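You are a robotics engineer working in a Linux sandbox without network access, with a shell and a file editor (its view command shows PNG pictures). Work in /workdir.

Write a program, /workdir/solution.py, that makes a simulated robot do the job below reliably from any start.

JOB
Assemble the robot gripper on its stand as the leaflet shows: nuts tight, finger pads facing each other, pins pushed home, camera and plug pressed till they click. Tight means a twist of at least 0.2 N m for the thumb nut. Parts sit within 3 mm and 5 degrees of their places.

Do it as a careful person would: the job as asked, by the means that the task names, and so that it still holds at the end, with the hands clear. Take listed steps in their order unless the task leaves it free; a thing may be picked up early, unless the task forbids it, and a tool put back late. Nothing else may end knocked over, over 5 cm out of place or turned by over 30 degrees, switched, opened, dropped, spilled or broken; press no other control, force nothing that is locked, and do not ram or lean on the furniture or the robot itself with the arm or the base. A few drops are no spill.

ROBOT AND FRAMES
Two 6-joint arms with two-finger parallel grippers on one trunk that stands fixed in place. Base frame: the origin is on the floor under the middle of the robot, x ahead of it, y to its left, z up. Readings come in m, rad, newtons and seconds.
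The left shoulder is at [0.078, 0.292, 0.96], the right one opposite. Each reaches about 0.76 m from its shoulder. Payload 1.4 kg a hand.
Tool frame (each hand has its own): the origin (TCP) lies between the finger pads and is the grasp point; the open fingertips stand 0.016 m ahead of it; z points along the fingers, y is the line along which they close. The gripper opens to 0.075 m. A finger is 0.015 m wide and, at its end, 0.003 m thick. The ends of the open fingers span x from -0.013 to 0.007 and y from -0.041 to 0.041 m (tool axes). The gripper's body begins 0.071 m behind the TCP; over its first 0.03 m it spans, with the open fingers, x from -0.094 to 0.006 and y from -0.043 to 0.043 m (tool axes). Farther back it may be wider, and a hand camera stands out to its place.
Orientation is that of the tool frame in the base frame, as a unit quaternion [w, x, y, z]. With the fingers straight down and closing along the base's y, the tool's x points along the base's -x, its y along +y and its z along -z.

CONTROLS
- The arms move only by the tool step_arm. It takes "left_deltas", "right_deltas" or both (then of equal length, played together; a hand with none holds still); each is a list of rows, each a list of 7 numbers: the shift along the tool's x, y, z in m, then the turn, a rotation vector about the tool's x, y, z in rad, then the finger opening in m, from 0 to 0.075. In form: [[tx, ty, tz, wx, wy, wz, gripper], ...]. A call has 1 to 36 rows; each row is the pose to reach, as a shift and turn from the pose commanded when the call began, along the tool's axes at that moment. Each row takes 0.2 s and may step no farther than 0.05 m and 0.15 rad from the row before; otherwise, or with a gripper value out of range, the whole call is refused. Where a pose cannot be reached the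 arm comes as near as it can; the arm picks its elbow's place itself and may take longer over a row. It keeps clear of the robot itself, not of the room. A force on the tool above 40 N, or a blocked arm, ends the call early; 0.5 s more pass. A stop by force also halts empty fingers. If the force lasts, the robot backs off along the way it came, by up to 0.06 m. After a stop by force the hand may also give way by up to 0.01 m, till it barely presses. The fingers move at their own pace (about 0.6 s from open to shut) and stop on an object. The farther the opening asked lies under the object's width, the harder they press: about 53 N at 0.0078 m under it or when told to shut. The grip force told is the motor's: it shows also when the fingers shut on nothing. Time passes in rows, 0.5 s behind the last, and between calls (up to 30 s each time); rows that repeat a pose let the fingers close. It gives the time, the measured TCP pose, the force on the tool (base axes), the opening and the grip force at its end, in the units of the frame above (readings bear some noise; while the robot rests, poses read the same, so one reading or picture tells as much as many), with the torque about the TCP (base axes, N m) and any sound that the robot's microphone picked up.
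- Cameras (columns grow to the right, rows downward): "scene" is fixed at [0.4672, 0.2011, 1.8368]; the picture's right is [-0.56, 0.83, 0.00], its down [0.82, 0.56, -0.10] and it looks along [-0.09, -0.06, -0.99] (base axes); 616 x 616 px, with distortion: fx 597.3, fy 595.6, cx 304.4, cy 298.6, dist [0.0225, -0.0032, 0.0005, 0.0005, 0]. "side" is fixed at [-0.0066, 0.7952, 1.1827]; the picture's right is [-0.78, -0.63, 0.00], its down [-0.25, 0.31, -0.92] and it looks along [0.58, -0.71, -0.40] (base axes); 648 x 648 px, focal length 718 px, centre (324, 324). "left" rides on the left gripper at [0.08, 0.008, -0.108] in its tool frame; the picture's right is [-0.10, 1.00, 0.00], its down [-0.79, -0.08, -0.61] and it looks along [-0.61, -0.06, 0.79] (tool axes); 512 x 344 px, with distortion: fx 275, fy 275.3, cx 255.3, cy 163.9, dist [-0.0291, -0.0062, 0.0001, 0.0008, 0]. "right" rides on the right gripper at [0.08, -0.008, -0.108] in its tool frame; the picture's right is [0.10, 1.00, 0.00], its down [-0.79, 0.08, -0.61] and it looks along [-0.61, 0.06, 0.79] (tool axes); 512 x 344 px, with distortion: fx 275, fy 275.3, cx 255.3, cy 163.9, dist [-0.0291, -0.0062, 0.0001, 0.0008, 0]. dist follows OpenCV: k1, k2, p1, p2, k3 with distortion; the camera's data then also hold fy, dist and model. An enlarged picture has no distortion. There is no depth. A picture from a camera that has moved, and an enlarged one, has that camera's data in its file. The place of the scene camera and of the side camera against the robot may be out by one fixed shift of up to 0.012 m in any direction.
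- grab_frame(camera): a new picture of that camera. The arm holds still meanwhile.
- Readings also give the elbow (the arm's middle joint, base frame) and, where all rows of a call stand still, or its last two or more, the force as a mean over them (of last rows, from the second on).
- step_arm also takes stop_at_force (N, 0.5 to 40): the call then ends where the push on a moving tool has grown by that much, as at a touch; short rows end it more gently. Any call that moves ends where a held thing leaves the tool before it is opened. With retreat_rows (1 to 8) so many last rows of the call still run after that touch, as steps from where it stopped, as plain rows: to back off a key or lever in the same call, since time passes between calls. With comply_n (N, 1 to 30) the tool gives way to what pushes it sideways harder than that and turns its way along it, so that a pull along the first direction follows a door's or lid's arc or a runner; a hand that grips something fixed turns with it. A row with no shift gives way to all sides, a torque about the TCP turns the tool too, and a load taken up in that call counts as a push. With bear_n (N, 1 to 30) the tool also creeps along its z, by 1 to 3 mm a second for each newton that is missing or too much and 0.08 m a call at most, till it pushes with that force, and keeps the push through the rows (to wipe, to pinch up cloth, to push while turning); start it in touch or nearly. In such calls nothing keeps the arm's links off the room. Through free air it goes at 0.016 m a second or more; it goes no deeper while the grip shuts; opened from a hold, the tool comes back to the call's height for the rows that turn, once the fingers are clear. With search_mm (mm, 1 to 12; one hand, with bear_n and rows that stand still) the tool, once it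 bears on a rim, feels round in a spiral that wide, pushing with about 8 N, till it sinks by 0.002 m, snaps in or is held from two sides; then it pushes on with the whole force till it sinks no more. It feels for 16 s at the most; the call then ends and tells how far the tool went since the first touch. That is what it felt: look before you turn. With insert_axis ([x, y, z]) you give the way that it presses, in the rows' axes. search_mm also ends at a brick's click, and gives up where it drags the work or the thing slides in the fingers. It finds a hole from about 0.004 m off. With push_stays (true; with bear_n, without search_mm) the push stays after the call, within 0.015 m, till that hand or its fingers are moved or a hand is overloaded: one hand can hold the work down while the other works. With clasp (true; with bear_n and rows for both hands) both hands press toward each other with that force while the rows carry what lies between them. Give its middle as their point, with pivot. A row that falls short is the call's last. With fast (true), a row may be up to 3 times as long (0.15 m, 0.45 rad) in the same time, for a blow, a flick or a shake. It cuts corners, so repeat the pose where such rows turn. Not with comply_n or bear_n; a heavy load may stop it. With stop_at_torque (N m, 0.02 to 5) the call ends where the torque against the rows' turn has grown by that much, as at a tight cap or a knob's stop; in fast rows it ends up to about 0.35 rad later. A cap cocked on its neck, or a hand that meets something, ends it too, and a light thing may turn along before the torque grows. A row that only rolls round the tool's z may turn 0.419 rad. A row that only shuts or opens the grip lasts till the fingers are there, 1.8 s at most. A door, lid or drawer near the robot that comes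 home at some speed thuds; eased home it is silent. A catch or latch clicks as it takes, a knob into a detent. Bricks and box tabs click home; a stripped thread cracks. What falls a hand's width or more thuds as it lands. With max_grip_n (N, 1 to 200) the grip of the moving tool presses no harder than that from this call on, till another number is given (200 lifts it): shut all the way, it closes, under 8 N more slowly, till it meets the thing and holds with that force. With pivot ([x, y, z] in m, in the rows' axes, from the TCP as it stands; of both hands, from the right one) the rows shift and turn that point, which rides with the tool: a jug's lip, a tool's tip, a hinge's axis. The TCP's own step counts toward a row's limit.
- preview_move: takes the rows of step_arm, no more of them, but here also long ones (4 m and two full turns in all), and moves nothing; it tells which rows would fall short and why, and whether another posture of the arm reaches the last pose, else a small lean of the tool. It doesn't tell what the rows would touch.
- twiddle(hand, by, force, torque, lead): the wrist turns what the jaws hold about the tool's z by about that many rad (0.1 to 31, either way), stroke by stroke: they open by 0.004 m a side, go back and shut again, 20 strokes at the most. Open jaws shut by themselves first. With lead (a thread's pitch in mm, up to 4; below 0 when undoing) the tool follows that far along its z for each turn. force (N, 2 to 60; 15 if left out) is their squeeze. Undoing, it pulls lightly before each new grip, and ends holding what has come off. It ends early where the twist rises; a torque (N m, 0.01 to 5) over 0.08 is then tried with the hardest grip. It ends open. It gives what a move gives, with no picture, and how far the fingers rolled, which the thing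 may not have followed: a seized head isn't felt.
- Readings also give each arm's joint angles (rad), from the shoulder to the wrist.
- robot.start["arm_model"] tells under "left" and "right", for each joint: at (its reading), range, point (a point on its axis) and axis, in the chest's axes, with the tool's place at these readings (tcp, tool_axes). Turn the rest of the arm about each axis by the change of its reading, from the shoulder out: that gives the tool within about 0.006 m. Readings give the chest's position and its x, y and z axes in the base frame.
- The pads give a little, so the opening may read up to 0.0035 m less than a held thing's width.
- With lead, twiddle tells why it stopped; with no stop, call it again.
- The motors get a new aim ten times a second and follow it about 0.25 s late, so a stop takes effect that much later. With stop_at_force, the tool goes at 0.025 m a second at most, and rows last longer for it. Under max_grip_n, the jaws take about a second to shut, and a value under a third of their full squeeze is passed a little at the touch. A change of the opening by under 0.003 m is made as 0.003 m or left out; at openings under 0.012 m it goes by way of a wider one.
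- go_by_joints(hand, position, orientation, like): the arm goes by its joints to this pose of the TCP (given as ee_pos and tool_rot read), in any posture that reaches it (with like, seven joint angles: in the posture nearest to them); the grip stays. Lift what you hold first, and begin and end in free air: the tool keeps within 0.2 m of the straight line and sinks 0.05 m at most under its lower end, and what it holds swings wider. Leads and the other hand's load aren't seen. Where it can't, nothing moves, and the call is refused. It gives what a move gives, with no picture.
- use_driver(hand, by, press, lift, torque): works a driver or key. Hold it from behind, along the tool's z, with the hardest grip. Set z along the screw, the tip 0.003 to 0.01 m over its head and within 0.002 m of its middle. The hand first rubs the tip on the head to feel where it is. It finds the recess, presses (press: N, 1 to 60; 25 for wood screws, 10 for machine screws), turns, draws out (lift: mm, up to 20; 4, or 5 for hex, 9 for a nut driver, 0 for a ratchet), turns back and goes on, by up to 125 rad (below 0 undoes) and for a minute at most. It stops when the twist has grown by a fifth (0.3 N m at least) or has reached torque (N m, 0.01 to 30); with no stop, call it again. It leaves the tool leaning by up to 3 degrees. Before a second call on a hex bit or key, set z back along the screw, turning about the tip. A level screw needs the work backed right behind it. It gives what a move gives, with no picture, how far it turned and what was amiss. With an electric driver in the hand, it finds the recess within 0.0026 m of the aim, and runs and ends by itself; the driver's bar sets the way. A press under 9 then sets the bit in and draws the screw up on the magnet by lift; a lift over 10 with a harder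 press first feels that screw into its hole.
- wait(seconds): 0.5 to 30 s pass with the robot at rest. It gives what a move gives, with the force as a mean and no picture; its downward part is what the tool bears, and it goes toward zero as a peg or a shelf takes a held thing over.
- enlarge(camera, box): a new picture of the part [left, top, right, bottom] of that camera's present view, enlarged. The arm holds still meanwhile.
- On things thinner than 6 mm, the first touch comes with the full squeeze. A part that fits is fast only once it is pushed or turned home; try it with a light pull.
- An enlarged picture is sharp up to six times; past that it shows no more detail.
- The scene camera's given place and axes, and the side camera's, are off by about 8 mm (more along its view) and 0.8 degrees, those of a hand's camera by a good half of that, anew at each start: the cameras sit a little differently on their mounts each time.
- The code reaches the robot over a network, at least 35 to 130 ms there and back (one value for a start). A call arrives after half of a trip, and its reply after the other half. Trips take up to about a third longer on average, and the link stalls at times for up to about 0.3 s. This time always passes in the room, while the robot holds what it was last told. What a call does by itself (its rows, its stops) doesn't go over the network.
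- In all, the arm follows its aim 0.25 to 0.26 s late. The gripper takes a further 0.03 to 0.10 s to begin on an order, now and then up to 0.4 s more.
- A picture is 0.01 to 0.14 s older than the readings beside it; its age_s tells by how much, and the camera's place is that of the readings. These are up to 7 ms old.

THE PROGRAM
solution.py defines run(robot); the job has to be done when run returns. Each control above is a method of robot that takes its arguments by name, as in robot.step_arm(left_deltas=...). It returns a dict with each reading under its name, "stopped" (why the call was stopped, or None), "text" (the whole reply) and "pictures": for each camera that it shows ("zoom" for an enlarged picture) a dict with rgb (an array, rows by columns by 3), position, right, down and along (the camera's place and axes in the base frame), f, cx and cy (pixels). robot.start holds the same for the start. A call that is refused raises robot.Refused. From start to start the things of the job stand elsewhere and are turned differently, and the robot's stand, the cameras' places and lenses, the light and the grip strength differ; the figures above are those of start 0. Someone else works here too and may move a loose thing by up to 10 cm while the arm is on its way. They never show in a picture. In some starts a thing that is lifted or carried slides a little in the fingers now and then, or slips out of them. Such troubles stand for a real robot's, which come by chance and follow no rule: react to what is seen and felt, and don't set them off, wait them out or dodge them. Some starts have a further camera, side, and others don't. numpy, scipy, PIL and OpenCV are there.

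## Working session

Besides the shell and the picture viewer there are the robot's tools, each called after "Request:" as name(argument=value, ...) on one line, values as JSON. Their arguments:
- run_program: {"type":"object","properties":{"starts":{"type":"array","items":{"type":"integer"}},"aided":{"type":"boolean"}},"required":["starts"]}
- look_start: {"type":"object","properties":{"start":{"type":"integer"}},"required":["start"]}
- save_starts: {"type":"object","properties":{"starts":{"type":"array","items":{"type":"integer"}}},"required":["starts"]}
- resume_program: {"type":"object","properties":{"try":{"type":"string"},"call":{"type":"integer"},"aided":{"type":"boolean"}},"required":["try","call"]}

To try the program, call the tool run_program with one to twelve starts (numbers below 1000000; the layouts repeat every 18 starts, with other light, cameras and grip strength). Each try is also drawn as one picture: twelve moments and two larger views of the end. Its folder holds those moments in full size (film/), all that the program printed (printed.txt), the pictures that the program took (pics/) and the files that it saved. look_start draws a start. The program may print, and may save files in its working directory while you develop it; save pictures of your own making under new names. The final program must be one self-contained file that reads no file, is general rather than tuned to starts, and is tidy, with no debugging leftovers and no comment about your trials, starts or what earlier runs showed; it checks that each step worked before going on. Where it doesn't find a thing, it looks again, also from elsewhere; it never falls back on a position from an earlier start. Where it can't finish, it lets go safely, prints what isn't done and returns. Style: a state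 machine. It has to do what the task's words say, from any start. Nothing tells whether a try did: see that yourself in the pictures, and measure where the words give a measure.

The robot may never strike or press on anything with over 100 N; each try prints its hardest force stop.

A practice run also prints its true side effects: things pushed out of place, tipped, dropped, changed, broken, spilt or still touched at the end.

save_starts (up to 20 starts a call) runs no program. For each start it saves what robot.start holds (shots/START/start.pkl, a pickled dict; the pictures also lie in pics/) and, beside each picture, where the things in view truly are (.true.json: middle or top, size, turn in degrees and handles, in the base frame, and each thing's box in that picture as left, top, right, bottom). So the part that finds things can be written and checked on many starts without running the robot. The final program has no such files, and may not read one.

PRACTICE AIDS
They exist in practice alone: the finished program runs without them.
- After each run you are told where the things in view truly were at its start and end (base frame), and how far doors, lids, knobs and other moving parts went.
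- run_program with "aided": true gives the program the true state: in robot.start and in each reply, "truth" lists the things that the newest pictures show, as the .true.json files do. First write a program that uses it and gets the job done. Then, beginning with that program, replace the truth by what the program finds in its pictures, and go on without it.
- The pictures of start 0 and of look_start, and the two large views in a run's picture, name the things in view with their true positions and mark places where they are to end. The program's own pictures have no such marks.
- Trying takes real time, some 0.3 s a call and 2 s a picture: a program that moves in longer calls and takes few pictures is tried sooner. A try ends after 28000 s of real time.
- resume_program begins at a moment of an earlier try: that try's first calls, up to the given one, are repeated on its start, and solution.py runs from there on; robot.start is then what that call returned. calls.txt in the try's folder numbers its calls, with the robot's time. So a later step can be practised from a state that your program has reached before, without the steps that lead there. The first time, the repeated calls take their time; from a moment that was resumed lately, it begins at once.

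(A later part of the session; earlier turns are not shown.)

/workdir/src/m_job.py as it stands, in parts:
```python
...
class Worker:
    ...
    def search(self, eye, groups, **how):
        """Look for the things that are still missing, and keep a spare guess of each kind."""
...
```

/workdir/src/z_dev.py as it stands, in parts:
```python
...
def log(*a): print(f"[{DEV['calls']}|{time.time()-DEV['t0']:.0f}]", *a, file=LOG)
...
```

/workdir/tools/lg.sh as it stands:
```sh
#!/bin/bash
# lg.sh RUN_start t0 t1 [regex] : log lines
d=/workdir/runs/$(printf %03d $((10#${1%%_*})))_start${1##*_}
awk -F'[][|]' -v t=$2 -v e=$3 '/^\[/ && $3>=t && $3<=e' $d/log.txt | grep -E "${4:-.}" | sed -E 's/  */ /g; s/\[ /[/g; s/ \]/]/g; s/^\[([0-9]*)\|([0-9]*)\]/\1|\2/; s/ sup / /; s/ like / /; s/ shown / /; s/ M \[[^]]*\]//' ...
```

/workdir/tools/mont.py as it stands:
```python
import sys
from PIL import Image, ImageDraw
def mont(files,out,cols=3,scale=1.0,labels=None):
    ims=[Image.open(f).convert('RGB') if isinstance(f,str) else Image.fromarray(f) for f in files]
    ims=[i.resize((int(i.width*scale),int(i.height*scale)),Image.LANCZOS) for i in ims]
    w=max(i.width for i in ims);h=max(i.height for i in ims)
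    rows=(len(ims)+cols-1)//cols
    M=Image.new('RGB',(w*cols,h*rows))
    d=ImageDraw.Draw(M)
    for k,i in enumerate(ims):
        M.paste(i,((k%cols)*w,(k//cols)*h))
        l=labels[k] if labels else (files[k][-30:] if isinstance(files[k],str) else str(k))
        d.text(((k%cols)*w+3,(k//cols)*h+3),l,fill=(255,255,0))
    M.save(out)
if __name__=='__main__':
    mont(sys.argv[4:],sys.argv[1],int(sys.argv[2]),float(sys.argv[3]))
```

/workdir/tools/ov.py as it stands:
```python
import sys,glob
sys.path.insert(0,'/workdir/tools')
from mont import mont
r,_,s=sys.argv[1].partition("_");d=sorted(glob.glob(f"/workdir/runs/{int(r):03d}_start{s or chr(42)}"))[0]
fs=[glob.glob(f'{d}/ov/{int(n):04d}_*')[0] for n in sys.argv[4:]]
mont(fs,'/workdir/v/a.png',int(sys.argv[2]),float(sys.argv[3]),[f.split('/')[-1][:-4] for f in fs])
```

```bash
cd /workdir; python3 tools/st.py 39_68; python3 tools/st.py 39_54; W=170 tools/lg.sh 39_68 2500 2980 'fit#|STATE|servo|wider|PLAN|more|ease|MISHAP|examine|seat|peck' | grep -v scene | head -110
```

```text
039_start68 SURVEY FIND263 | 313 plat l2 p1 z0.8 | 383 brac l2 p1 z0.8 | 441 body l0 p2 z1.2 | 527 nut l2 p2 s33 z0.6 | 920 nut l7~ | 972 nut r5 p1 s51 z0.3 | 1533 fing l3 p1 z-0.1 | 1627 fing l5 p1 z0.4 | 1719 pin r3 p1 z1.2 | 1846 pin r22 p1 z3.0 REGRIP z1.0 | 2085 came l46~ | 2190 came r24~ | 2269 came l11 p2 z1.5 REGRIP "snap z0.0 | 2437 plug r17~ | 2457 plug r17~ | 2503 plug r8 | 2519 plug r8 | 2533 plug r8 p32 WITHDRAW PUT_BACK | 2963 plug r8 | 2973 plug r8 p32 WITHDRAW PUT_BACK | 3387 plug r7 | 3397 plug r8 p32 WITHDRAW PUT_BACK | 3840 plug r13 | 3853 plug r13 | 3868 plug r13 p32 WITHDRAW PUT_BACK | 4175 plug r12 p1 

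039_start54 SURVEY FIND269 FIND437 | 458 fing l4~ | 515 came l12~ | 576 plat l2 p1 z1.0 | 633 brac l2 p1 z0.7 | 689 body l0 p1 z1.1 | 760 nut l1 p1 s37 z0.3 | 1135 nut r3 p1 s30 z0.8 | 1484 fing l0 p1 z-0.7 | 1562 fing l14 p1 z-0.9 | 1634 pin l3 p1 z0.9 | 1729 pin r3 p1 z0.8 | 1831 came l6~ | 1879 came l2 p1 "snap z0.1 | 1988 plug r18 | 2012 plug r6 | 2037 plug r18 | 2057 plug r6 p32 WITHDRAW PUT_BACK | 2505 plug l4 p8 "snap z-0.7 FINISH2717 

1263|2503 PLAN link plug right 8.1 True take [-0.32 0.174 -0.931] leave [-0.011 0.939 -0.342] [0.432 0.019 0.802]
1263|2503 STATE take
1266|2511 fit#620 right jaws 0.92 0.00 258 sur 0 z1.8 d [0. -0. -0. 0. -0. 0.] sd 0.2 0.2
1267|2511 fit#621 right holder10 0.71 0.65 181 sur 1 z4.8 d [-0.6 0.3 0.1 -0.1 -0. -0.] sd 1.0 0.4
1268|2512 fit#622 right stand0 0.72 0.81 309 sur 1 z2.2 d [-0. 0.6 0.1 0. 0. -0.1] sd 0.9 0.2
1269|2513 examine link plug 0.43 sur 3 0.58 [-4.8 2.7 0.8 -2.7 3. -132.]
1270|2514 fit#623 right plug11 0.67 0.91 98 sur 0 z1.8 d [0.5 -0.3 -0. 0.1 -0.7 0.1] sd 21.9 8.7
1270|2514 STATE choose
1272|2519 PLAN link plug right 7.7 True take [-0.242 0.143 -0.96] leave [-0.011 0.939 -0.342] [0.432 0.019 0.802]
1272|2519 STATE take
1275|2523 fit#626 right jaws 0.92 0.00 258 sur 0 z1.8 d [0. -0. -0. 0. -0. 0.] sd 0.1 0.2
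1276|2524 fit#627 right holder10 0.67 0.80 207 sur 4 z5.5 d [-0.3 0.7 0.2 -0.1 -0.1 0.] sd 0.7 0.3
1277|2525 fit#628 right stand0 0.69 0.79 308 sur 2 z2.7 d [-0. -0.5 0.2 0. -0. 0.1] sd 0.6 0.2
1278|2526 examine link plug 0.46 sur 0 0.58 [-0.2 -1.3 0.1 -0.3 1.1 18.5]
1279|2527 fit#629 right plug11 0.61 0.91 99 sur 0 z2.1 d [1.5 -0.7 0.1 -0.5 -3.1 -0.1] sd 21.9 8.7
1279|2527 STATE choose
1281|2533 PLAN link plug right 7.7 True take [-0.235 0.148 -0.961] leave [-0.011 0.939 -0.342] [0.432 0.019 0.802]
1281|2533 STATE take
1284|2537 fit#632 right jaws 0.92 0.00 258 sur 0 z1.8 d [0. -0. -0. 0. -0. 0.] sd 0.1 0.1
1285|2538 fit#633 right holder10 0.72 0.79 207 sur 0 z5.4 d [-0. -0. 0.3 -0.1 -0.1 -0.] sd 0.5 0.3
1286|2538 fit#634 right stand0 0.70 0.82 285 sur 0 z2.6 d [0. 0.2 -0. 0. -0. -0.] sd 0.5 0.2
1287|2540 examine link plug 0.43 sur 1 0.51 [0.3 -0.4 0.2 -1.3 -0.5 -2.1]
1288|2541 fit#635 right plug11 0.62 0.91 98 sur 0 z1.9 d [-0.4 -0.4 -0.1 0.4 0.9 0.5] sd 21.9 8.7
1290|2542 fit#636 right plug11 0.45 0.91 108 sur 1 z3.7 d [0.1 -2.1 -0.2 -2.1 -0.1 0.] sd 2.1 5.6
1290|2542 servo [-1.1 -2.4 -0.5 -0.2 -2.1 0.6]
1292|2544 fit#637 right plug11 0.38 0.92 110 sur 1 z4.0 d [0.2 -0.8 0.1 -0.9 0.1 0.] sd 1.3 5.2
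1292|2544 servo [0.5 1.4 -0.3 -0. -1.2 0.]
1294|2545 fit#638 right plug11 0.51 0.92 114 sur 1 z3.8 d [0.1 0.8 0.3 0.3 0.1 0.1] sd 1.0 5.1
1294|2545 servo [0.4 -0.8 4.8 -0. 0.3 -0.2]
1299|2549 fit#639 right plug11 0.36 0.84 112 sur 0 z3.9 d [-0.1 0.5 -0.4 -0.3 -0. -0.3] sd 0.8 5.0
1299|2549 servo [0.7 -1.6 4. 0.3 0.2 0.1]
1304|2552 fit#640 right plug11 0.38 0.92 113 sur 6 z3.9 d [0.1 -0.2 -0.5 0. 0.1 0.] sd 0.8 5.0
1304|2552 servo [0.1 -0.8 4.4 0.2 -0.1 -0.1]
1310|2558 STATE carry
1311|2559 examine link plug 0.42 sur 1 None
1311|2559 fit#641 right plug11 0.45 0.91 79 sur 1 z2.8 d [0.1 0.1 -0.9 0.2 -0. 0.] sd 2.0 1.6
1311|2559 STATE bring
1313|2569 examine link plug 0.50 sur 2 None
1313|2569 fit#642 right plug11 0.51 0.96 78 sur 2 z2.8 d [0.4 0.5 -0.1 0.2 -0.3 -0.1] sd 1.1 1.3
1314|2570 fit#643 right camera5 0.56 0.53 114 sur 0 z3.1 d [-0.4 -0.1 -0.1 0.2 0.1 -0.] sd 1.1 0.7
1315|2571 fit#644 right pin7 0.40 1.00 84 sur 3 z4.1 d [0.3 -0.2 -0.5 -0. -0. 0.1] sd 0.7 0.6
1315|2571 fit#645 right pin6 0.50 0.62 46 sur 0 z4.1 d [0. -0. -0.1 -0. -0. 0.] sd 0.6 0.6
1316|2572 fit#646 right finger12 0.62 0.72 168 sur 1 z2.3 d [-0.2 -0.1 -0.2 0.1 0. 0.1] sd 0.5 0.3
1316|2572 fit#647 right finger13 0.84 0.73 77 sur 3 z2.3 d [-0.1 -0.2 0.1 0.1 0. 0.1] sd 0.4 0.4
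1317|2573 fit#648 right nut8 0.32 0.79 139 sur 3 z2.7 d [-0. -0.1 0.3 -0. -0.2 -0.] sd 0.4 0.6
1318|2574 fit#649 right body2 0.58 0.70 326 sur 2 z1.9 d [-0.2 0.3 0.1 0.1 0. -0.1] sd 0.4 0.2
1319|2575 fit#650 right bracket1 0.72 1.00 176 sur 2 z1.6 d [0. -0.2 0. -0.1 -0. -0.1] sd 0.3 0.2
1319|2575 STATE enter
1321|2579 examine link plug 0.50 sur 0 None
1321|2579 fit#651 right plug11 0.52 0.96 78 sur 0 z2.8 d [0.1 0.1 -0. -0. -0.2 -0.] sd 1.0 1.2
1322|2580 fit#652 right camera5 0.60 0.54 145 sur 0 z3.2 d [-0.1 -0. 0. 0.1 0. -0.] sd 0.5 0.5
1323|2581 fit#653 right pin7 0.46 1.00 83 sur 0 z4.2 d [0.1 0. -0.1 0. 0. 0.1] sd 0.4 0.6
1323|2581 fit#654 right pin6 0.49 1.00 42 sur 0 z4.2 d [0. 0. -0. 0. -0. 0.] sd 0.4 0.6
1324|2582 fit#655 right finger12 0.63 0.72 156 sur 1 z2.3 d [-0.1 -0.1 -0.1 0. -0. 0.1] sd 0.3 0.3
1324|2582 fit#656 right finger13 0.91 0.73 72 sur 0 z2.3 d [-0. -0.1 0. 0. 0. 0.] sd 0.3 0.3
1325|2583 fit#657 right nut8 0.33 0.78 141 sur 2 z2.6 d [0. -0.1 0.2 -0. -0.1 -0.] sd 0.3 0.6
1326|2584 fit#658 right body2 0.53 0.86 304 sur 0 z1.9 d [-0.1 0. 0. 0. 0. -0.] sd 0.3 0.2
1327|2585 fit#659 right bracket1 0.77 1.00 160 sur 0 z1.5 d [0. -0.1 0. -0. -0. -0.] sd 0.2 0.1
1327|2585 fit#660 right plug11 0.52 0.95 78 sur 0 z2.8 d [0.1 0. -0. -0.1 -0.1 -0.] sd 0.7 1.1
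1328|2586 fit#661 right camera5 0.61 0.54 145 sur 0 z3.2 d [-0.1 0. 0. 0. -0. -0.] sd 0.3 0.4
1328|2586 servo [0.4 -0.3 1.8 0.5 -0.3 -0.6]
1330|2590 fit#662 right plug11 0.55 0.95 78 sur 0 z3.9 d [0. 0. -0. -0.1 -0. -0.] sd 0.6 1.0
1331|2591 fit#663 right camera5 0.49 0.56 143 sur 7 z3.2 d [-0.2 -0.4 0.2 -0. 0. -0.] sd 0.4 0.4
1331|2591 servo [0. 0.3 -0.1 0. -0.1 0.]
1335|2605 at peck [0. 0.] [-0.535 1.074] [-0.4 0.7 8. 0.1 -0.2 -0.]
1339|2616 at peck [0.25 -0.5] [0.043 -0.223] [0.3 -0.6 8.3 -0.2 -0. 0.1]
1342|2624 at peck [1. -0.25] [0.007 0.959] [1.1 0.5 8.5 0.2 -0.2 -0.1]
1346|2635 at peck [0.25 -1.25] [-1.08 -0.608] [-0.1 -0.6 8.5 0.2 0. 0.4]
1350|2646 at peck [1.5 -0.5] [1.174 -0.206] [1. -0.9 8.6 0.2 0.1 0.1]
1354|2657 at peck [0.25 -2.] [0.263 -1.037] [-0. -1.5 8.3 -0.1 -0.2 -0.1]
1358|2669 at peck [1.75 1.5] [0.516 1.052] [1.1 1.2 8.3 -0. -0.1 -0.2]
1361|2674 examine link plug 0.51 sur 0 None
1361|2674 fit#664 right plug11 0.53 0.95 78 sur 0 z2.8 d [0. -0.1 0. -0.2 -0.1 -0.] sd 0.8 1.1
1362|2675 fit#665 right camera5 0.65 0.54 143 sur 1 z3.2 d [-0.5 0.3 0.4 0. 0. -0.] sd 0.9 0.4
1363|2676 fit#666 right pin7 0.46 1.00 82 sur 0 z4.1 d [0.3 0.1 -0.1 0. -0. 0.] sd 0.5 0.6
1363|2676 fit#667 right pin6 0.48 1.00 42 sur 1 z4.1 d [-0. 0.1 0.1 0. 0. -0.] sd 0.5 0.6
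1364|2677 fit#668 right finger12 0.66 0.72 161 sur 0 z2.3 d [-0. -0. -0.1 0. 0. 0.1] sd 0.4 0.3
1364|2677 fit#669 right finger13 0.90 0.73 74 sur 1 z2.3 d [-0. -0.1 0.1 0.1 0. 0.] sd 0.4 0.3
1365|2678 fit#670 right nut8 0.29 0.79 142 sur 3 z2.6 d [-0. -0. 0.3 0. -0.1 -0.] sd 0.4 0.6
1366|2678 fit#671 right body2 0.54 0.81 302 sur 1 z1.9 d [-0.2 -0. 0.1 0. 0. -0.] sd 0.3 0.2
1367|2679 fit#672 right bracket1 0.73 1.00 153 sur 1 z1.5 d [0. -0.1 0. -0.1 -0. -0.] sd 0.3 0.2
1368|2680 fit#673 right plug11 0.54 0.95 79 sur 0 z3.9 d [-0. -0. -0. -0.1 -0. -0.] sd 0.6 1.1
1369|2681 fit#674 right camera5 0.63 0.54 143 sur 0 z3.2 d [-0.1 -0. 0. 0. -0. -0.] sd 0.3 0.4
1369|2681 servo [0.8 -0.1 0.3 0.1 -0.1 -0.6]
1373|2691 at peck [0. 0.] [-0.583 0.262] [0.1 -0.2 8.2 0.1 -0.2 -0.1]
1377|2699 at peck [1. -0.25] [0.136 1.192] [0.6 0.6 8.3 -0.1 -0.1 -0.1]
1381|2707 at peck [0.75 -1.] [1.052 -0.398] [0.6 -0.8 7.8 -0.1 0.1 0.1]
1385|2715 at peck [-0.75 -1.5] [-1.43 -0.494] [-0.5 -0.6 7.9 0.3 -0.1 -0.]
1389|2724 at peck [0. -2.] [-0.628 -1.158] [-0.8 -1.5 8.2 0.3 -0. 0.2]
1393|2733 at peck [2. 1.] [2.077 1.735] [3.1 1.6 8.3 0.2 -0.1 0.]
1397|2742 at peck [1.25 -2.] [-0.542 -0.951] [0.3 -0.6 8.6 0.4 0.2 -0.1]
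1401|2748 at peck [-1.75 1.75] [-2.109 1.923] [-2.2 1.5 8. -0.3 0. -0.]
1405|2757 at peck [1.5 -2.] [0.975 -1.025] [1.2 -1.5 8. 0.1 0. -0.2]
1408|2764 at peck [0.5 -2.75] [-0.158 -1.356] [0.1 -1.7 8.2 0. -0.1 0.]
1411|2769 examine link plug 0.50 sur 0 None
1411|2769 fit#675 right plug11 0.51 0.94 78 sur 0 z2.8 d [0. -0.1 0. -0.1 -0.1 0.] sd 0.8 1.2
1412|2770 fit#676 right camera5 0.65 0.53 145 sur 0 z3.3 d [-0.4 0.3 0.3 0. 0. -0.] sd 0.9 0.4
1413|2771 fit#677 right pin7 0.45 1.00 84 sur 0 z4.0 d [-0. -0. 0. 0. 0. -0.1] sd 0.5 0.6
1413|2771 fit#678 right pin6 0.51 0.95 42 sur 0 z4.0 d [0. -0. -0. -0. -0. 0.] sd 0.5 0.6
1414|2771 fit#679 right finger12 0.65 0.72 168 sur 8 z2.2 d [-0.2 0.1 -0.4 0.1 -0.1 -0.] sd 0.4 0.3
1414|2771 fit#680 right finger13 0.83 0.60 86 sur 0 z2.2 d [0.1 0.1 0. 0.1 0. -0.] sd 0.3 0.3
1415|2772 fit#681 right nut8 0.10 0.70 137 sur 0 z2.9 d [-0.2 0.6 0.6 0.2 0.1 -0.] sd 0.3 0.6
1416|2773 fit#682 right body2 0.54 0.96 276 sur 1 z1.9 d [-0.3 0.3 0.6 0.1 0. 0.] sd 0.3 0.2
1417|2773 fit#683 right bracket1 0.69 1.00 86 sur 2 z1.5 d [0.1 0.1 0.2 0.1 -0. -0.] sd 0.3 0.2
1418|2774 fit#684 right plug11 0.53 0.95 78 sur 0 z3.9 d [-0. -0.1 -0. -0.1 -0. 0.] sd 0.6 1.1
1419|2775 fit#685 right camera5 0.58 0.57 145 sur 3 z3.3 d [-0.1 0.2 -0.2 0.1 0. -0.] sd 0.3 0.3
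1419|2775 servo [3.2 1.3 -0.3 -0.1 -0. 0.2]
1421|2777 fit#686 right plug11 0.55 0.94 78 sur 0 z4.0 d [-0. -0. -0. -0.1 -0. -0.] sd 0.5 1.0
1422|2778 fit#687 right camera5 0.47 0.59 109 sur 3 z3.2 d [-0.1 -0.1 -0.4 -0. 0. -0.] sd 0.4 0.3
1422|2778 servo [-0.1 -1.1 0.6 0.1 -0.3 -0.2]
```

```bash
cd /workdir; python3 tools/ov.py 39_68 4 0.75 635 636 638 640 641 642 643 660 662 663 673 674
```

```text
(no output)
```

View /workdir/v/a.png

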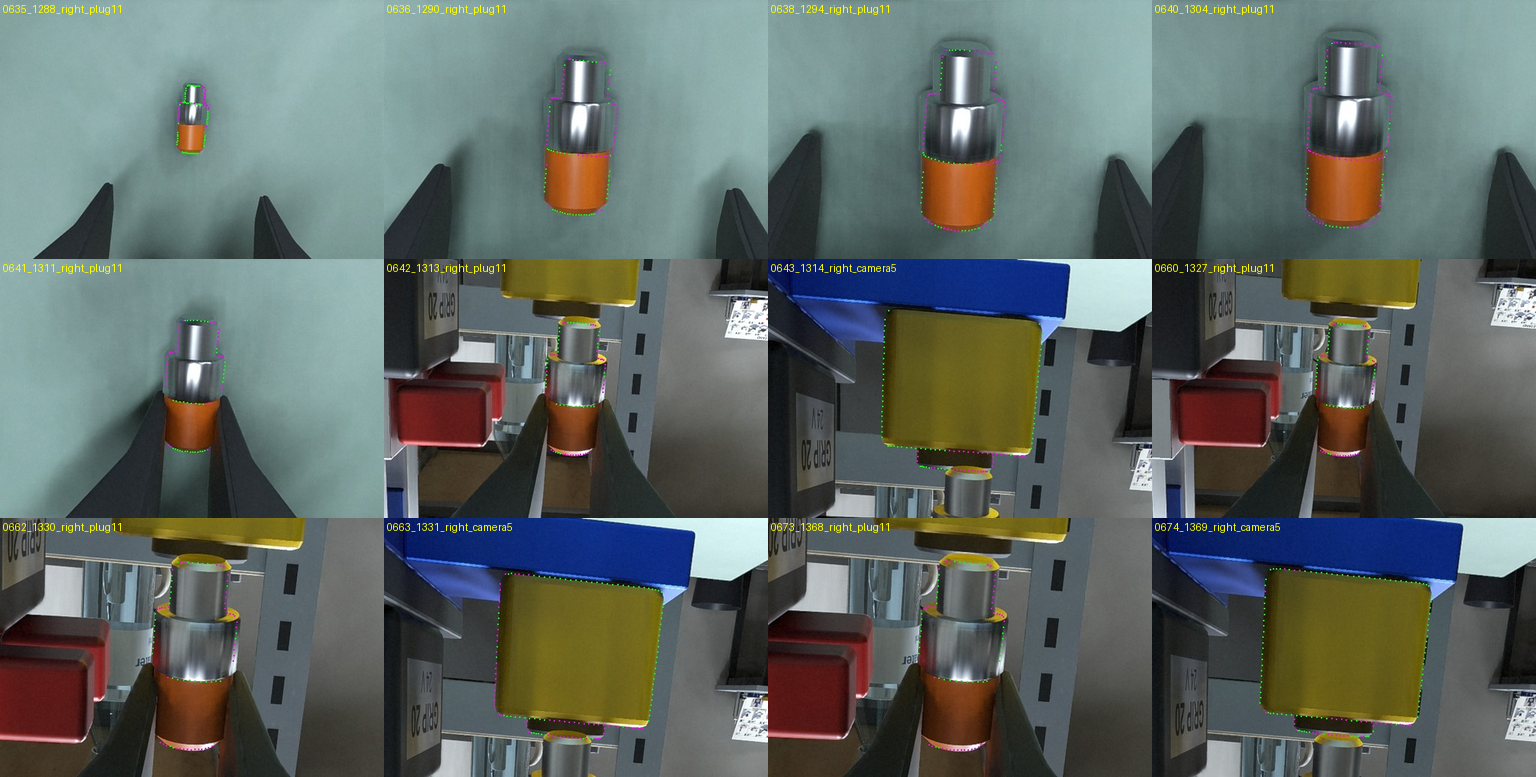

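```bash
cd /workdir; W=170 tools/lg.sh 39_68 2780 4400 'PLAN|more|ease|MISHAP|peck' | awk '/PLAN/{print} /peck/{printf "%s ", $0; c++; if (c%1==0) print ""}' | sed -e 's/at peck//' | awk '/PLAN/{print; next} {n=split($0,a,"["); split(a[4],b," "); printf "(%s %s %s) ", b[1], b[2], b[3]} END{print ""}' | cut -c1-1200
```

```text
(-0.7 0.2 9.) (0.7 -0.3 8.5) (-1.2 -2.3 8.8) (1.6 1.9 8.6) (1.9 -2.2 8.3) (-2.5 0.4 8.1) (2.1 0.2 9.2) (-0.6 2.1 8.6) (1.9 -0.7 8.7) (0.3 3.1 8.5) (-3. -0.5 8.1) (2.9 -1.1 8.6) (-1. -2.2 8.3) (2.3 3.3 8.4) (3.2 2.6 8.9) 1493|2963 PLAN link plug right 8.2 True take [-0.226 0.164 -0.96] leave [-0.006 0.94 -0.341] [0.431 0.019 0.802]
1501|2973 PLAN link plug right 8.1 True take [-0.234 0.174 -0.957] leave [-0.006 0.94 -0.341] [0.431 0.019 0.802]
(0.5 0.8 7.9) (0.6 -0.1 8.6) (0.8 -0.9 7.9) (1.2 0.1 8.) (-1.2 -0.6 8.2) (-0.3 -1.6 8.2) (1.8 -1.7 8.5) (1. -0.6 7.8) (-0.3 1.9 7.8) (0.6 -0.3 8.2) (-0.5 -0.6 7.8) (1.5 -1.1 7.9) (-1.7 1.2 7.5) (1.9 2. 8.) (-0.6 -1.3 8.4) (1.1 -1.9 8.4) (2.1 1.1 8.) (-0.4 -0. 7.9) (-0.3 -0.1 7.8) (1.7 -0.9 8.) (1.1 1.6 8.3) (-0.1 -2.6 8.3) (-0.8 1.2 8.3) (-1.3 2.9 7.9) (2.6 1.6 8.3) (-3.2 -0.7 7.4) (1.5 -3.2 8.5) (-1.5 2.5 7.5) (-2.1 -3. 8.2) (3.2 0.4 7.6) (0.2 4. 8.3) (1.8 2.8 7.9) 1717|3387 PLAN link plug right 7.1 True take [-0.133 -0.245 -0.96] leave [-0.006 0.94 -0.34] [0.432 0.019 0.802]
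1725|3397 PLAN link plug right 7.6 True take [-0.115 -0.216 -0.97] leave [-0.007 0.94 -0.34] [0.432 0.019 0.802]
(-0.4 0.1 7.8) (0.1 0.2 7.7) (0.7 -0.7 8.1) (1. 0.9 8.4) (1.2 -1.1 8.3) (-0.9 -0.5 7.8) (0.8 -1. 8.1) (-0.8 0.6 8.) (-0.2 1.8 8.2) (0.1 0.2 7.9) (0.8 -0.7 8.3) (2.2 0.7 8.4) (2.6 -1. 8.4) (-0.6 -3.3 7.9) (2.3 0.7 7.9) (-1.9 -0.2 7.5) (1.5 -3.5 8.2) (0.3 -0. 7.6) (1.3 1.1 7.9) (0.5 -0.8 7.8) (-1.8 -0.2 7.6) (0.2 -1.3 8.) (2.1 -0.2 7.9) (1.3 -1.8 7.8) (-0.5 2.2 7.7) (-2.4 -1.4 7.3) (-0.3 -3. 8.6) (2.5 -1.6 8.3) (-3.2 2.6 8.2) (0.7 2.8 7.8) (1.9 -3.8 8.6) (3.3 2.4 8.1) 1944|3840 PLAN link plug right 12.7 True take [-0.267 0.148 -0.952] leave [-0.007 0.941 -0.34] [0.432 0.019 0.802]
1952|3853 PLAN link plug right 12.7 True take [-0.282 0.156 -0.947] leave [-0.007 0.941 -0.34] [0.432 0.019 0.802]
1960|3868 PLAN link plug right 13.0 True take [-0.246 0.176 -0.953] leave [-0.007 0.941 -0.34] [0.432 0.019 0.802]
(-0. 0.9 9.3) (-0.6 0.4 9.8) (-0.1 -0.6 9.5) (1.6 0.1 9.2) (1. -0.5 8.9) (0.1 3.7 8.9) (0.1 2.6 9.4) (0.2 -0.7 9.1) (-1. 2.2 9.) (-1.3 -1.1 8.9) (0.8 0.8 9.3) (1.2 -0.9 9.2) (0.6 -0.5 8.9) (0.1 -3.3 9.1) (-1.5 0.3 9.) (2.3 1.4 9.) (-1.5 -2.3 8.8) (-0.1 -0.1 9.1) (1.9 -0.2 8.9) (-0.7 1.9 9.2) (-0.7 -1.9 8.7) (1.1 2.5 8.7) (-2.7 0.3 8.8) (1.5 -1.5 8.8) (1.7 1.6 8.8) (1. -2.3 8.9) (2.7 0.6 8.8) (4. -4.1 8.4) (-3.4 -1.3 8.6) (-1.5 -3.2 8.2) (3.4 -1. 8.8) (-2.9 2.9 8.6) 2175|4175 PLAN link plug right 11.8 True take [-0.347 0.067 -0.936] leave [-0.007 0.94 -0.34] [0.432 0.019 0.802]
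(0.7 -0.9 6.8) 
```

```bash
cd /workdir; W=170 tools/lg.sh 39_54 2050 2720 'PLAN|more|ease|MISHAP|peck' | sed -e 's/at peck//' | awk '/PLAN|more|ease/{print "\n" $0; next} {n=split($0,a,"["); split(a[4],b," "); printf "(%s %s %s) ", b[1], b[2], b[3]} END{print ""}' | cut -c1-1200; grep -h "PLAN link plug" runs/039_*/log.txt runs/038_*/log.txt | grep True | cut -c1-150 | awk '{print $5, $6, $13,$14,$15,$16,$17}' | sort | uniq -c
```

```text
1193|2057 PLAN link plug right 6.0 True take [0.02 -0.417 -0.909] leave [0.747 0.435 -0.503] [0.442 0.096 0.802]
(-0.6 -0.8 7.6) (0.3 -0.4 7.8) (2. -1.4 8.1) (0.1 -1.6 8.) (0.5 0.1 8.7) (2.9 0.1 8.7) (-0.9 -2.2 8.5) (-0.7 0.1 7.9) (-0.2 -1. 8.1) (1.5 1. 8.1) (1. -2.2 7.9) (1.7 -1. 8.2) (-1.6 1.8 7.5) (-2. -1.9 8.5) (-0.9 1.8 8.1) (2.7 1.4 7.9) (-3.1 -0.7 8.3) (0.8 0.7 7.7) (0.7 0.7 8.) (1.3 -2. 7.9) (-1.8 0.4 8.) (-1.7 -2.3 8.3) (4.3 -0.5 8.1) (-0.6 1.9 7.7) (-1. -2.9 8.1) (0.7 0. 7.8) (0.9 -3.9 8.2) (1.8 -0.4 7.5) (-3.4 -2. 7.9) (2.7 2.2 7.7) (3.3 -2.9 8.5) (-2.9 2.4 7.) 
1394|2467 at more [-1.6 1.5 4.4 -0.3 -0.5 0.3]

1395|2471 at ease [-2.8 3.2 8.9 0.6 0.7 -0.3]

1409|2505 PLAN link plug left 4.2 True take [-0.227 -0.417 -0.88] leave [0.745 0.44 -0.502] [0.442 0.096 0.802]
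(1.8 0.7 7.8) (1.8 -0.2 7.4) (-0.2 1.1 7.) (0.2 -0.8 7.2) (-1.5 -0.7 7.4) (-0.6 -2.7 7.1) (1.4 -1.6 7.4) (0.7 -0.3 6.9) 
1511|2687 at more [1.8 -0.8 1.2 -0.2 -0.7 -0.1]

1512|2691 at ease [-0.4 1.1 3.6 0.3 -0.2 0.1]

1517|2709 at ease [-0.6 1.3 0.3 0.3 -0.1 0.3]

1517|2709 STATE release

      1 left 3.3 [ 0.668 0.376 -0.642] [0.433
      1 left 4.2 leave [ 0.745 0.44 -0.502]
      1 left 4.5 [ 0.754 0.426 -0.5 ]
      1 left 4.5 leave [ 0.659 0.385 -0.646]
      2 left 4.9 leave [ 0.559 0.525 -0.642]
      1 left 5.4 leave [ 0.658 0.39 -0.644]
      1 left 5.4 leave [ 0.661 0.382 -0.646]
      1 left 6.2 leave [ 0.66 0.385 -0.645]
      1 right 11.8 [-0.007 0.94 -0.34 ] [0.432
      2 right 12.7 [-0.007 0.941 -0.34 ] [0.432
      1 right 13.0 [-0.007 0.941 -0.34 ] [0.432
      1 right 17.5 ] leave [ 0.811 0.472
      1 right 17.7 ] leave [ 0.811 0.472
      1 right 4.1 [ 0.661 -0.381 -0.646] [
      1 right 4.1 [ 0.837 -0.216 -0.502] [
      1 right 4.4 [ 0.836 -0.224 -0.501] [0.477
      2 right 4.5 leave [ 0.834 -0.226 -0.504]
      1 right 4.6 leave [ 0.834 -0.226 -0.504]
      1 right 4.8 leave [ 0.665 -0.376 -0.645]
      1 right 5.1 leave [ 0.539 -0.544 -0.642]
      1 right 5.5 leave [ 0.254 0.905 -0.342]
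      1 right 5.5 leave [ 0.835 -0.222 -0.503]
      1 right 5.7 [ 0.665 -0.376 -0.645] [
      1 right 6.0 leave [ 0.747 0.435 -0.503]
      1 right 6.1 leave [ 0.738 -0.197 -0.645]
      1 right 6.5 leave [ 0.663 -0.381 -0.644]
      1 right 7.1 leave [-0.006 0.94 -0.34 ]
      1 right 7.6 leave [-0.007 0.94 -0.34 ]
      1 right 7.7 [-0.011 0.939 -0.342] [0.432 0.019
      1 right 7.7 leave [-0.011 0.939 -0.342] [0.432
      1 right 8.1 [-0.006 0.94 -0.341] [0.431 0.019
      1 right 8.1 [-0.011 0.939 -0.342] [0.432 0.019
      1 right 8.2 leave [-0.006 0.94 -0.341] [0.431
```

```bash
cd /workdir; cat > tools/pecks.py <<'EOF'
import re,sys,glob
kind=sys.argv[1]
for f in sorted(sum([glob.glob(f'runs/{p}*/log.txt') for p in sys.argv[2:]],[])):
    cur=None; out=[]
    for l in open(f):
        if 'PLAN' in l and 'regrip' not in l:
            if out: print(f.split('/')[1], cur, ' '.join(out[-7:]), f'n={sum(o[0]=="(" for o in out)}')
            out=[]; m=re.search(r'PLAN (.*) (left|right) ',l); cur=m.group(2)[0]+' '+re.search(r'leave \[(.*?)\]',l).group(1).split()[2] if kind in m.group(1) else None
        elif cur and re.search(r'at (peck|more|ease)',l):
            v=[float(x) for x in re.findall(r'\[([^\[]*)\]\s*$',l)[0].split()]
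            out.append(f'({v[0]} {v[1]} {v[2]})' if 'peck' in l else f'M{v[2]}' if 'more' in l else f'E{v[2]}')
    if out: print(f.split('/')[1], cur, ' '.join(out[-7:]), f'n={sum(o[0]=="(" for o in out)}')
EOF
python3 tools/pecks.py plug 036 038 039
```

```text
036_start38 r -0.176 (0.2 0.5 7.6) (-1.0 0.1 5.9) M1.5 E4.0 E4.3 E-1.3 n=2
036_start40 l -0.769 (-0.8 -0.5 5.6) M1.1 E3.5 E-0.3 n=1
036_start42 r -0.504 (0.9 -2.3 6.9) M4.2 E7.7 (-0.2 2.1 6.5) M0.5 E4.3 E-0.3 n=7
036_start43 r -0.504 (-0.6 -1.4 5.0) M-1.1 E3.4 E-0.9 n=1
036_start52 l -0.646 (0.8 -0.8 6.5) M0.8 E4.7 E5.4 E-0.8 n=1
038_start44 l -0.646 (1.9 -0.5 5.5) M-0.1 E3.5 E3.0 E-0.5 n=1
038_start48 l -0.645 (0.3 -1.4 4.8) M0.5 E3.4 E-0.7 n=1
038_start63 r -0.645 (-0.1 -2.0 6.0) M1.0 E4.4 E0.3 n=1
038_start70 r -0.646 M3.8 E7.2 (-0.8 -1.1 7.3) (0.4 0.9 6.4) M-0.1 E4.2 E-0.9 n=3
039_start54 r -0.503 (1.8 -0.4 7.5) (-3.4 -2.0 7.9) (2.7 2.2 7.7) (3.3 -2.9 8.5) (-2.9 2.4 7.0) M4.4 E8.9 n=32
039_start54 l -0.502 (-1.5 -0.7 7.4) (-0.6 -2.7 7.1) (1.4 -1.6 7.4) (0.7 -0.3 6.9) M1.2 E3.6 E0.3 n=8
039_start55 r -0.644 (-1.3 -0.6 6.0) M0.2 E4.2 E2.8 E-2.3 n=1
039_start57 l -0.644 (0.3 -1.2 5.6) M0.1 E4.4 E0.6 n=1
039_start59 r -0.342 (0.3 0.4 6.5) M0.4 E3.7 E2.0 E-0.9 n=1
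039_start60 r -0.642 (-1.2 -0.3 5.6) M0.1 E3.5 E3.1 E-2.9 n=1
039_start61 r -0.501 (0.1 -0.6 4.8) M-0.5 E3.6 E-0.1 n=1
039_start64 l -0.646 (0.6 -0.6 5.9) M-0.2 E3.4 E2.9 E-2.0 n=1
039_start65 l -0.642 (0.7 -0.9 6.2) M1.3 E3.9 E-0.1 n=1
039_start67 l -0.5 (-0.2 0.2 5.8) M0.6 E3.7 E-0.0 n=1
039_start68 r -0.342 (1.9 -0.7 8.7) (0.3 3.1 8.5) (-3.0 -0.5 8.1) (2.9 -1.1 8.6) (-1.0 -2.2 8.3) (2.3 3.3 8.4) (3.2 2.6 8.9) n=32
039_start68 r -0.341 (-3.2 -0.7 7.4) (1.5 -3.2 8.5) (-1.5 2.5 7.5) (-2.1 -3.0 8.2) (3.2 0.4 7.6) (0.2 4.0 8.3) (1.8 2.8 7.9) n=32
039_start68 r -0.34 (-2.4 -1.4 7.3) (-0.3 -3.0 8.6) (2.5 -1.6 8.3) (-3.2 2.6 8.2) (0.7 2.8 7.8) (1.9 -3.8 8.6) (3.3 2.4 8.1) n=32
039_start68 r -0.34 (1.0 -2.3 8.9) (2.7 0.6 8.8) (4.0 -4.1 8.4) (-3.4 -1.3 8.6) (-1.5 -3.2 8.2) (3.4 -1.0 8.8) (-2.9 2.9 8.6) n=32
039_start68 r -0.34 (0.7 -0.9 6.8) M0.3 E4.1 n=1
039_start69 r -0.504 (-0.5 -0.9 5.7) M0.1 E3.2 E-0.8 n=1
```

```bash
cd /workdir; python3 tools/pecks.py camera 038 039 | cut -c1-190; echo; python3 tools/pecks.py finger 039 | cut -c1-190
```

```text
038_start44 l -0.985 (-0.7 -1.4 22.6) E18.1 E0.5 n=1
038_start44 r -0.866 (0.5 -0.7 3.7) M-1.6 E1.8 E0.8 n=1
038_start46 r -0.985 (-0.9 0.8 29.2) (-0.1 -1.5 20.6) E19.2 E0.7 n=2
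038_start47 l -0.985 (-0.8 -0.5 23.6) E18.0 E0.2 n=1
038_start48 l -0.985 (-0.9 -0.4 26.4) M12.8 E8.6 E3.1 E0.7 n=1
038_start48 l -0.866 (-0.5 -0.3 6.1) M-0.8 E1.4 E0.0 n=1
038_start49 l -0.985 (-1.1 -2.4 21.5) E19.2 E1.8 n=1
038_start50 l -0.985 (-0.2 -1.8 22.7) E20.7 E0.7 n=1
038_start51 r -1. (0.5 -1.4 21.0) E16.1 E0.2 n=1
038_start63 r -0.985 (1.0 -0.2 19.7) E15.5 E0.3 n=1
038_start63 r -0.867 (1.2 -1.2 3.3) M-0.6 E1.7 E0.8 n=1
038_start70 r -0.985 (0.5 -1.5 20.9) E19.2 E1.5 n=1
038_start70 l -0.867 (-0.2 -0.6 5.0) M-1.2 E0.7 E0.8 n=1
039_start54 l -0.985 (1.3 -1.2 21.8) E19.0 E1.7 n=1
039_start54 l -0.866 (0.4 -0.8 5.9) M-1.0 E1.7 E0.9 n=1
039_start55 r -0.985 (0.0 -1.4 18.8) E14.8 E1.2 n=1
039_start55 r -0.866 (0.2 -0.7 6.2) M-1.2 E0.9 E0.7 n=1
039_start57 r -1. (0.5 -1.5 21.9) E18.9 E1.4 n=1
039_start57 l -0.867 (0.3 -0.8 1.9) E3.0 E1.1 n=1
039_start59 l -0.985 (0.9 -1.4 20.9) E17.7 E1.1 n=1
039_start59 l -0.938 E2.8 E2.5 E1.0 E1.1 E0.9 E0.2 E0.2 n=1
039_start60 r -1. (1.2 -0.2 22.8) E21.5 E1.7 n=1
039_start60 l -0.867 (-0.3 -0.8 4.7) M-1.2 E1.2 E0.2 n=1
039_start61 l -1. (-2.1 -1.6 18.7) E14.7 E0.4 n=1
039_start61 r -0.765 (-0.5 -1.4 5.3) M-3.7 E1.5 E1.8 E0.5 n=1
039_start64 r -0.985 (-1.3 -0.0 29.9) (-0.2 -1.7 26.9) M13.3 E8.7 E1.1 n=2
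039_start64 l -0.867 (0.1 -1.3 5.9) M-1.5 E1.8 E1.7 E2.9 E0.8 n=1
039_start65 l -0.985 (-0.4 -0.3 23.7) E20.2 E1.2 n=1
039_start65 l -0.866 (-0.7 -0.7 3.8) M0.9 E1.4 E2.5 E0.6 n=1
039_start67 l -0.985 (-1.6 -2.2 22.2) E19.0 E0.9 n=1
039_start67 r -0.864 (0.4 -1.2 4.0) M-0.0 E2.0 E0.2 n=1
039_start68 l -0.985 (-0.2 -1.7 23.2) E19.3 E1.1 n=1
039_start68 l -0.644 M3.3 E6.4 (-0.3 -1.2 5.7) M-2.2 E1.3 E1.4 E0.6 n=2
039_start69 r -1. (0.1 -1.3 21.9) E18.7 E0.5 n=1
039_start69 l -0.866 (-0.1 -0.8 4.9) M-1.7 E1.8 E1.5 n=1
039_start71 r -0.985 (0.5 0.0 21.1) E17.9 E0.6 n=1

039_start54 l -0.985 (-1.8 0.2 15.2) M4.2 E0.8 E0.9 n=1
039_start54 l -0.767 (0.9 0.4 12.1) E8.0 E0.1 n=1
039_start55 l -0.865 (-0.0 -0.3 12.3) E10.8 E-0.1 n=1
039_start55 l -0.641 (-0.0 -0.5 16.1) M4.7 E3.3 E0.1 n=1
039_start57 l -0.642 (-1.1 0.2 17.7) M3.3 E1.9 E-0.7 n=1
039_start57 l -0.765 (1.4 -0.1 18.1) (-0.2 -0.4 11.0) E9.4 E-0.4 n=2
039_start59 l -0.939 (-0.1 -2.2 19.2) (0.8 -0.2 13.5) E12.2 E1.7 n=2
039_start59 l -0.498 (0.4 -0.7 15.7) M7.8 E8.4 E6.7 E0.4 n=1
039_start60 r -0.984 (-1.0 0.7 12.6) E8.2 E-0.2 n=1
039_start60 r -0.985 (-0.0 -0.2 15.2) M6.1 E2.9 E-0.4 n=1
039_start61 l -0.765 (1.5 -1.8 18.3) (-1.3 -2.4 17.9) (0.6 -1.1 17.9) (-0.0 0.4 17.6) M5.4 E3.0 E0.1 n=9
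039_start61 r -0.642 (-0.3 0.1 17.5) M17.5 E17.9 (-1.3 -0.4 18.4) (0.1 -0.6 11.7) E12.4 E-1.1 n=11
039_start64 l -0.766 (-0.3 2.3 18.3) (2.5 1.1 18.0) (-0.1 -0.4 18.2) (2.7 -1.1 19.1) (0.0 -0.1 10.3) E5.7 E-0.1 n=8
039_start64 l -0.94 (-2.3 -0.7 12.5) E8.6 E-2.0 n=1
039_start65 l -0.866 (-0.8 -2.2 19.2) (0.2 -0.1 12.2) E12.5 E0.7 n=2
039_start65 l -0.645 (0.5 1.3 19.8) (1.3 -0.4 20.5) (-0.6 -0.7 20.1) (3.2 -0.6 19.9) (3.7 -0.9 20.2) (-0.9 -1.3 23.4) (1.5 0.8 19.9) n=32
039_start65 r -0.172 (-1.5 0.8 19.1) (0.8 -1.8 18.7) (-1.7 1.5 19.2) (-2.3 0.7 17.3) M16.2 E18.0 (-6.5 6.6 6.2) n=15
039_start65 r 0.002 (-1.2 0.2 14.6) M5.7 E6.1 E5.5 E5.7 E0.6 n=1
039_start67 l -0.939 (-0.1 -0.1 15.8) M7.3 E3.6 E0.1 n=1
039_start67 r -0.766 (-0.4 -0.5 13.1) E10.5 E-0.1 n=1
039_start68 l -0.939 (1.3 0.0 16.0) M3.7 E1.6 E0.8 n=1
039_start68 l -0.939 (-0.4 -0.4 11.1) E9.9 E0.5 n=1
039_start69 l -0.769 (0.0 -0.4 14.4) M1.9 E0.1 E-0.3 n=1
039_start69 r -0.939 (-0.0 0.4 11.8) E9.6 E1.0 n=1
039_start71 r -0.939 (-1.0 0.8 15.4) M3.4 E0.4 E0.5 n=1
039_start71 l -0.765 (0.8 1.3 17.7) M1.3 E0.1 E1.5 n=1
```

```bash
cd /workdir; python3 tools/pecks.py pin 039 | cut -c1-190; echo; python3 tools/pecks.py nut 039 | cut -c1-150
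```

```text
039_start54 l -0.766 (-0.4 0.2 25.4) M17.6 E16.3 E1.3 n=1
039_start54 r -0.766 (0.8 1.1 21.3) E19.1 E-0.7 n=1
039_start55 r -0.865 (0.4 0.4 22.9) E19.5 E0.0 E0.2 n=1
039_start55 r -0.865 (-0.0 0.8 26.6) M10.7 E5.2 E0.1 n=1
039_start57 r -0.865 (0.9 -0.5 24.1) M12.9 E9.1 E0.3 n=1
039_start57 r -0.866 (0.4 0.5 21.4) E18.4 E0.0 n=1
039_start59 l -0.865 (-0.8 -0.0 26.7) M15.8 E14.2 E-0.6 E1.1 n=1
039_start59 l -0.865 (-0.2 0.7 26.7) M15.9 E13.1 E0.6 n=1
039_start60 r -0.865 (0.4 0.1 24.3) M13.1 E9.5 E0.2 n=1
039_start60 r -0.865 (0.3 0.7 23.7) E21.9 E0.6 n=1
039_start61 l -0.865 (-0.9 -0.2 23.8) E21.7 E1.5 n=1
039_start61 r -0.866 (1.1 0.4 19.7) E15.2 E1.2 n=1
039_start64 r -0.764 (1.0 0.8 28.2) (1.3 0.3 26.5) M14.8 E13.4 E0.2 n=2
039_start64 r -0.764 (1.4 0.0 23.5) E20.7 E0.0 n=1
039_start65 l -0.765 (0.1 -0.3 26.4) M18.2 E18.1 E1.8 E-0.2 n=1
039_start65 l -0.766 (-0.8 0.1 23.6) E22.4 E4.1 E3.7 E3.5 n=1
039_start67 r -0.766 (0.6 0.4 24.6) M12.6 E7.7 E1.3 n=1
039_start67 r -0.867 (-0.2 0.3 18.2) E13.4 E-0.2 n=1
039_start68 r -0.865 (1.0 0.2 23.2) E20.6 E0.3 n=1
039_start68 r -0.939 (0.7 1.1 18.5) E13.8 E9.2 E0.5 E-0.2 n=1
039_start69 r -0.866 (1.3 -0.3 22.5) E20.8 E-0.6 n=1
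039_start69 r -0.866 (0.6 1.0 28.3) (1.0 0.6 25.1) M14.4 E10.9 E-0.4 n=2
039_start71 r -0.939 (1.7 -2.0 28.8) (3.0 -1.3 29.8) (-2.7 -0.7 29.4) (1.9 -0.2 30.0) (1.4 -2.8 23.1) E21.4 E1.1 n=16

039_start54 l -0.985 (-1.9 0.7 8.1) M5.3 E6.1 n=1
039_start54 r -0.766 (0.6 0.3 6.3) M6.5 E7.2 n=1
039_start55 r -0.866 (-0.2 0.4 7.2) M6.1 E7.4 n=1
039_start55 l -0.866 (-1.3 -0.3 7.0) M6.4 E6.8 n=1
039_start57 l -0.766 (-0.8 -0.7 5.4) E5.9 n=1
039_start57 r -0.766 (-0.3 0.3 6.5) M5.6 E6.0 n=1
039_start59 l -0.985 (-0.9 1.4 6.4) M5.9 E6.4 n=1
039_start59 r -0.643 (0.8 -0.6 6.2) M5.7 E7.0 n=1
039_start60 r -0.866 (0.3 -0.3 6.7) M5.8 E6.6 n=1
039_start60 l -0.766 (0.1 -0.9 5.5) E6.1 n=1
039_start61 l -0.766 (-0.7 -0.5 5.9) E7.5 n=1
039_start61 r -0.766 (0.3 -0.5 5.8) E6.8 n=1
039_start64 l -0.866 E8.4 (-1.3 0.5 7.7) M7.4 E8.4 (-1.6 0.4 7.1) M6.9 E7.4 n=3
039_start64 r -0.866 (0.2 -1.3 6.6) M6.4 E6.8 n=1
039_start65 l -0.766 (0.5 2.3 13.1) (-0.1 -0.5 7.4) M6.6 E7.6 n=2
039_start65 r -0.643 (2.0 -2.0 10.1) (-0.2 -1.6 8.7) M3.6 E5.4 n=2
039_start67 l -0.866 (-0.5 -0.2 6.6) M6.5 E7.6 n=1
039_start67 r -0.766 (1.4 -0.2 6.0) M5.7 E6.4 n=1
039_start68 l -0.866 (1.0 1.0 11.7) (-1.3 -0.5 6.4) M5.4 E6.6 n=2
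039_start68 r -0.866 (0.6 -0.2 5.9) E6.7 n=1
039_start69 r -0.866 (-0.0 -0.5 6.5) M6.1 E6.6 n=1
039_start69 l -0.866 (-0.2 -0.2 6.9) M6.0 E7.4 n=1
039_start71 r -0.866 (1.5 -0.4 6.2) M6.6 E6.6 n=1
039_start71 r -0.94 (0.8 0.0 6.5) M6.1 E7.0 n=1
```

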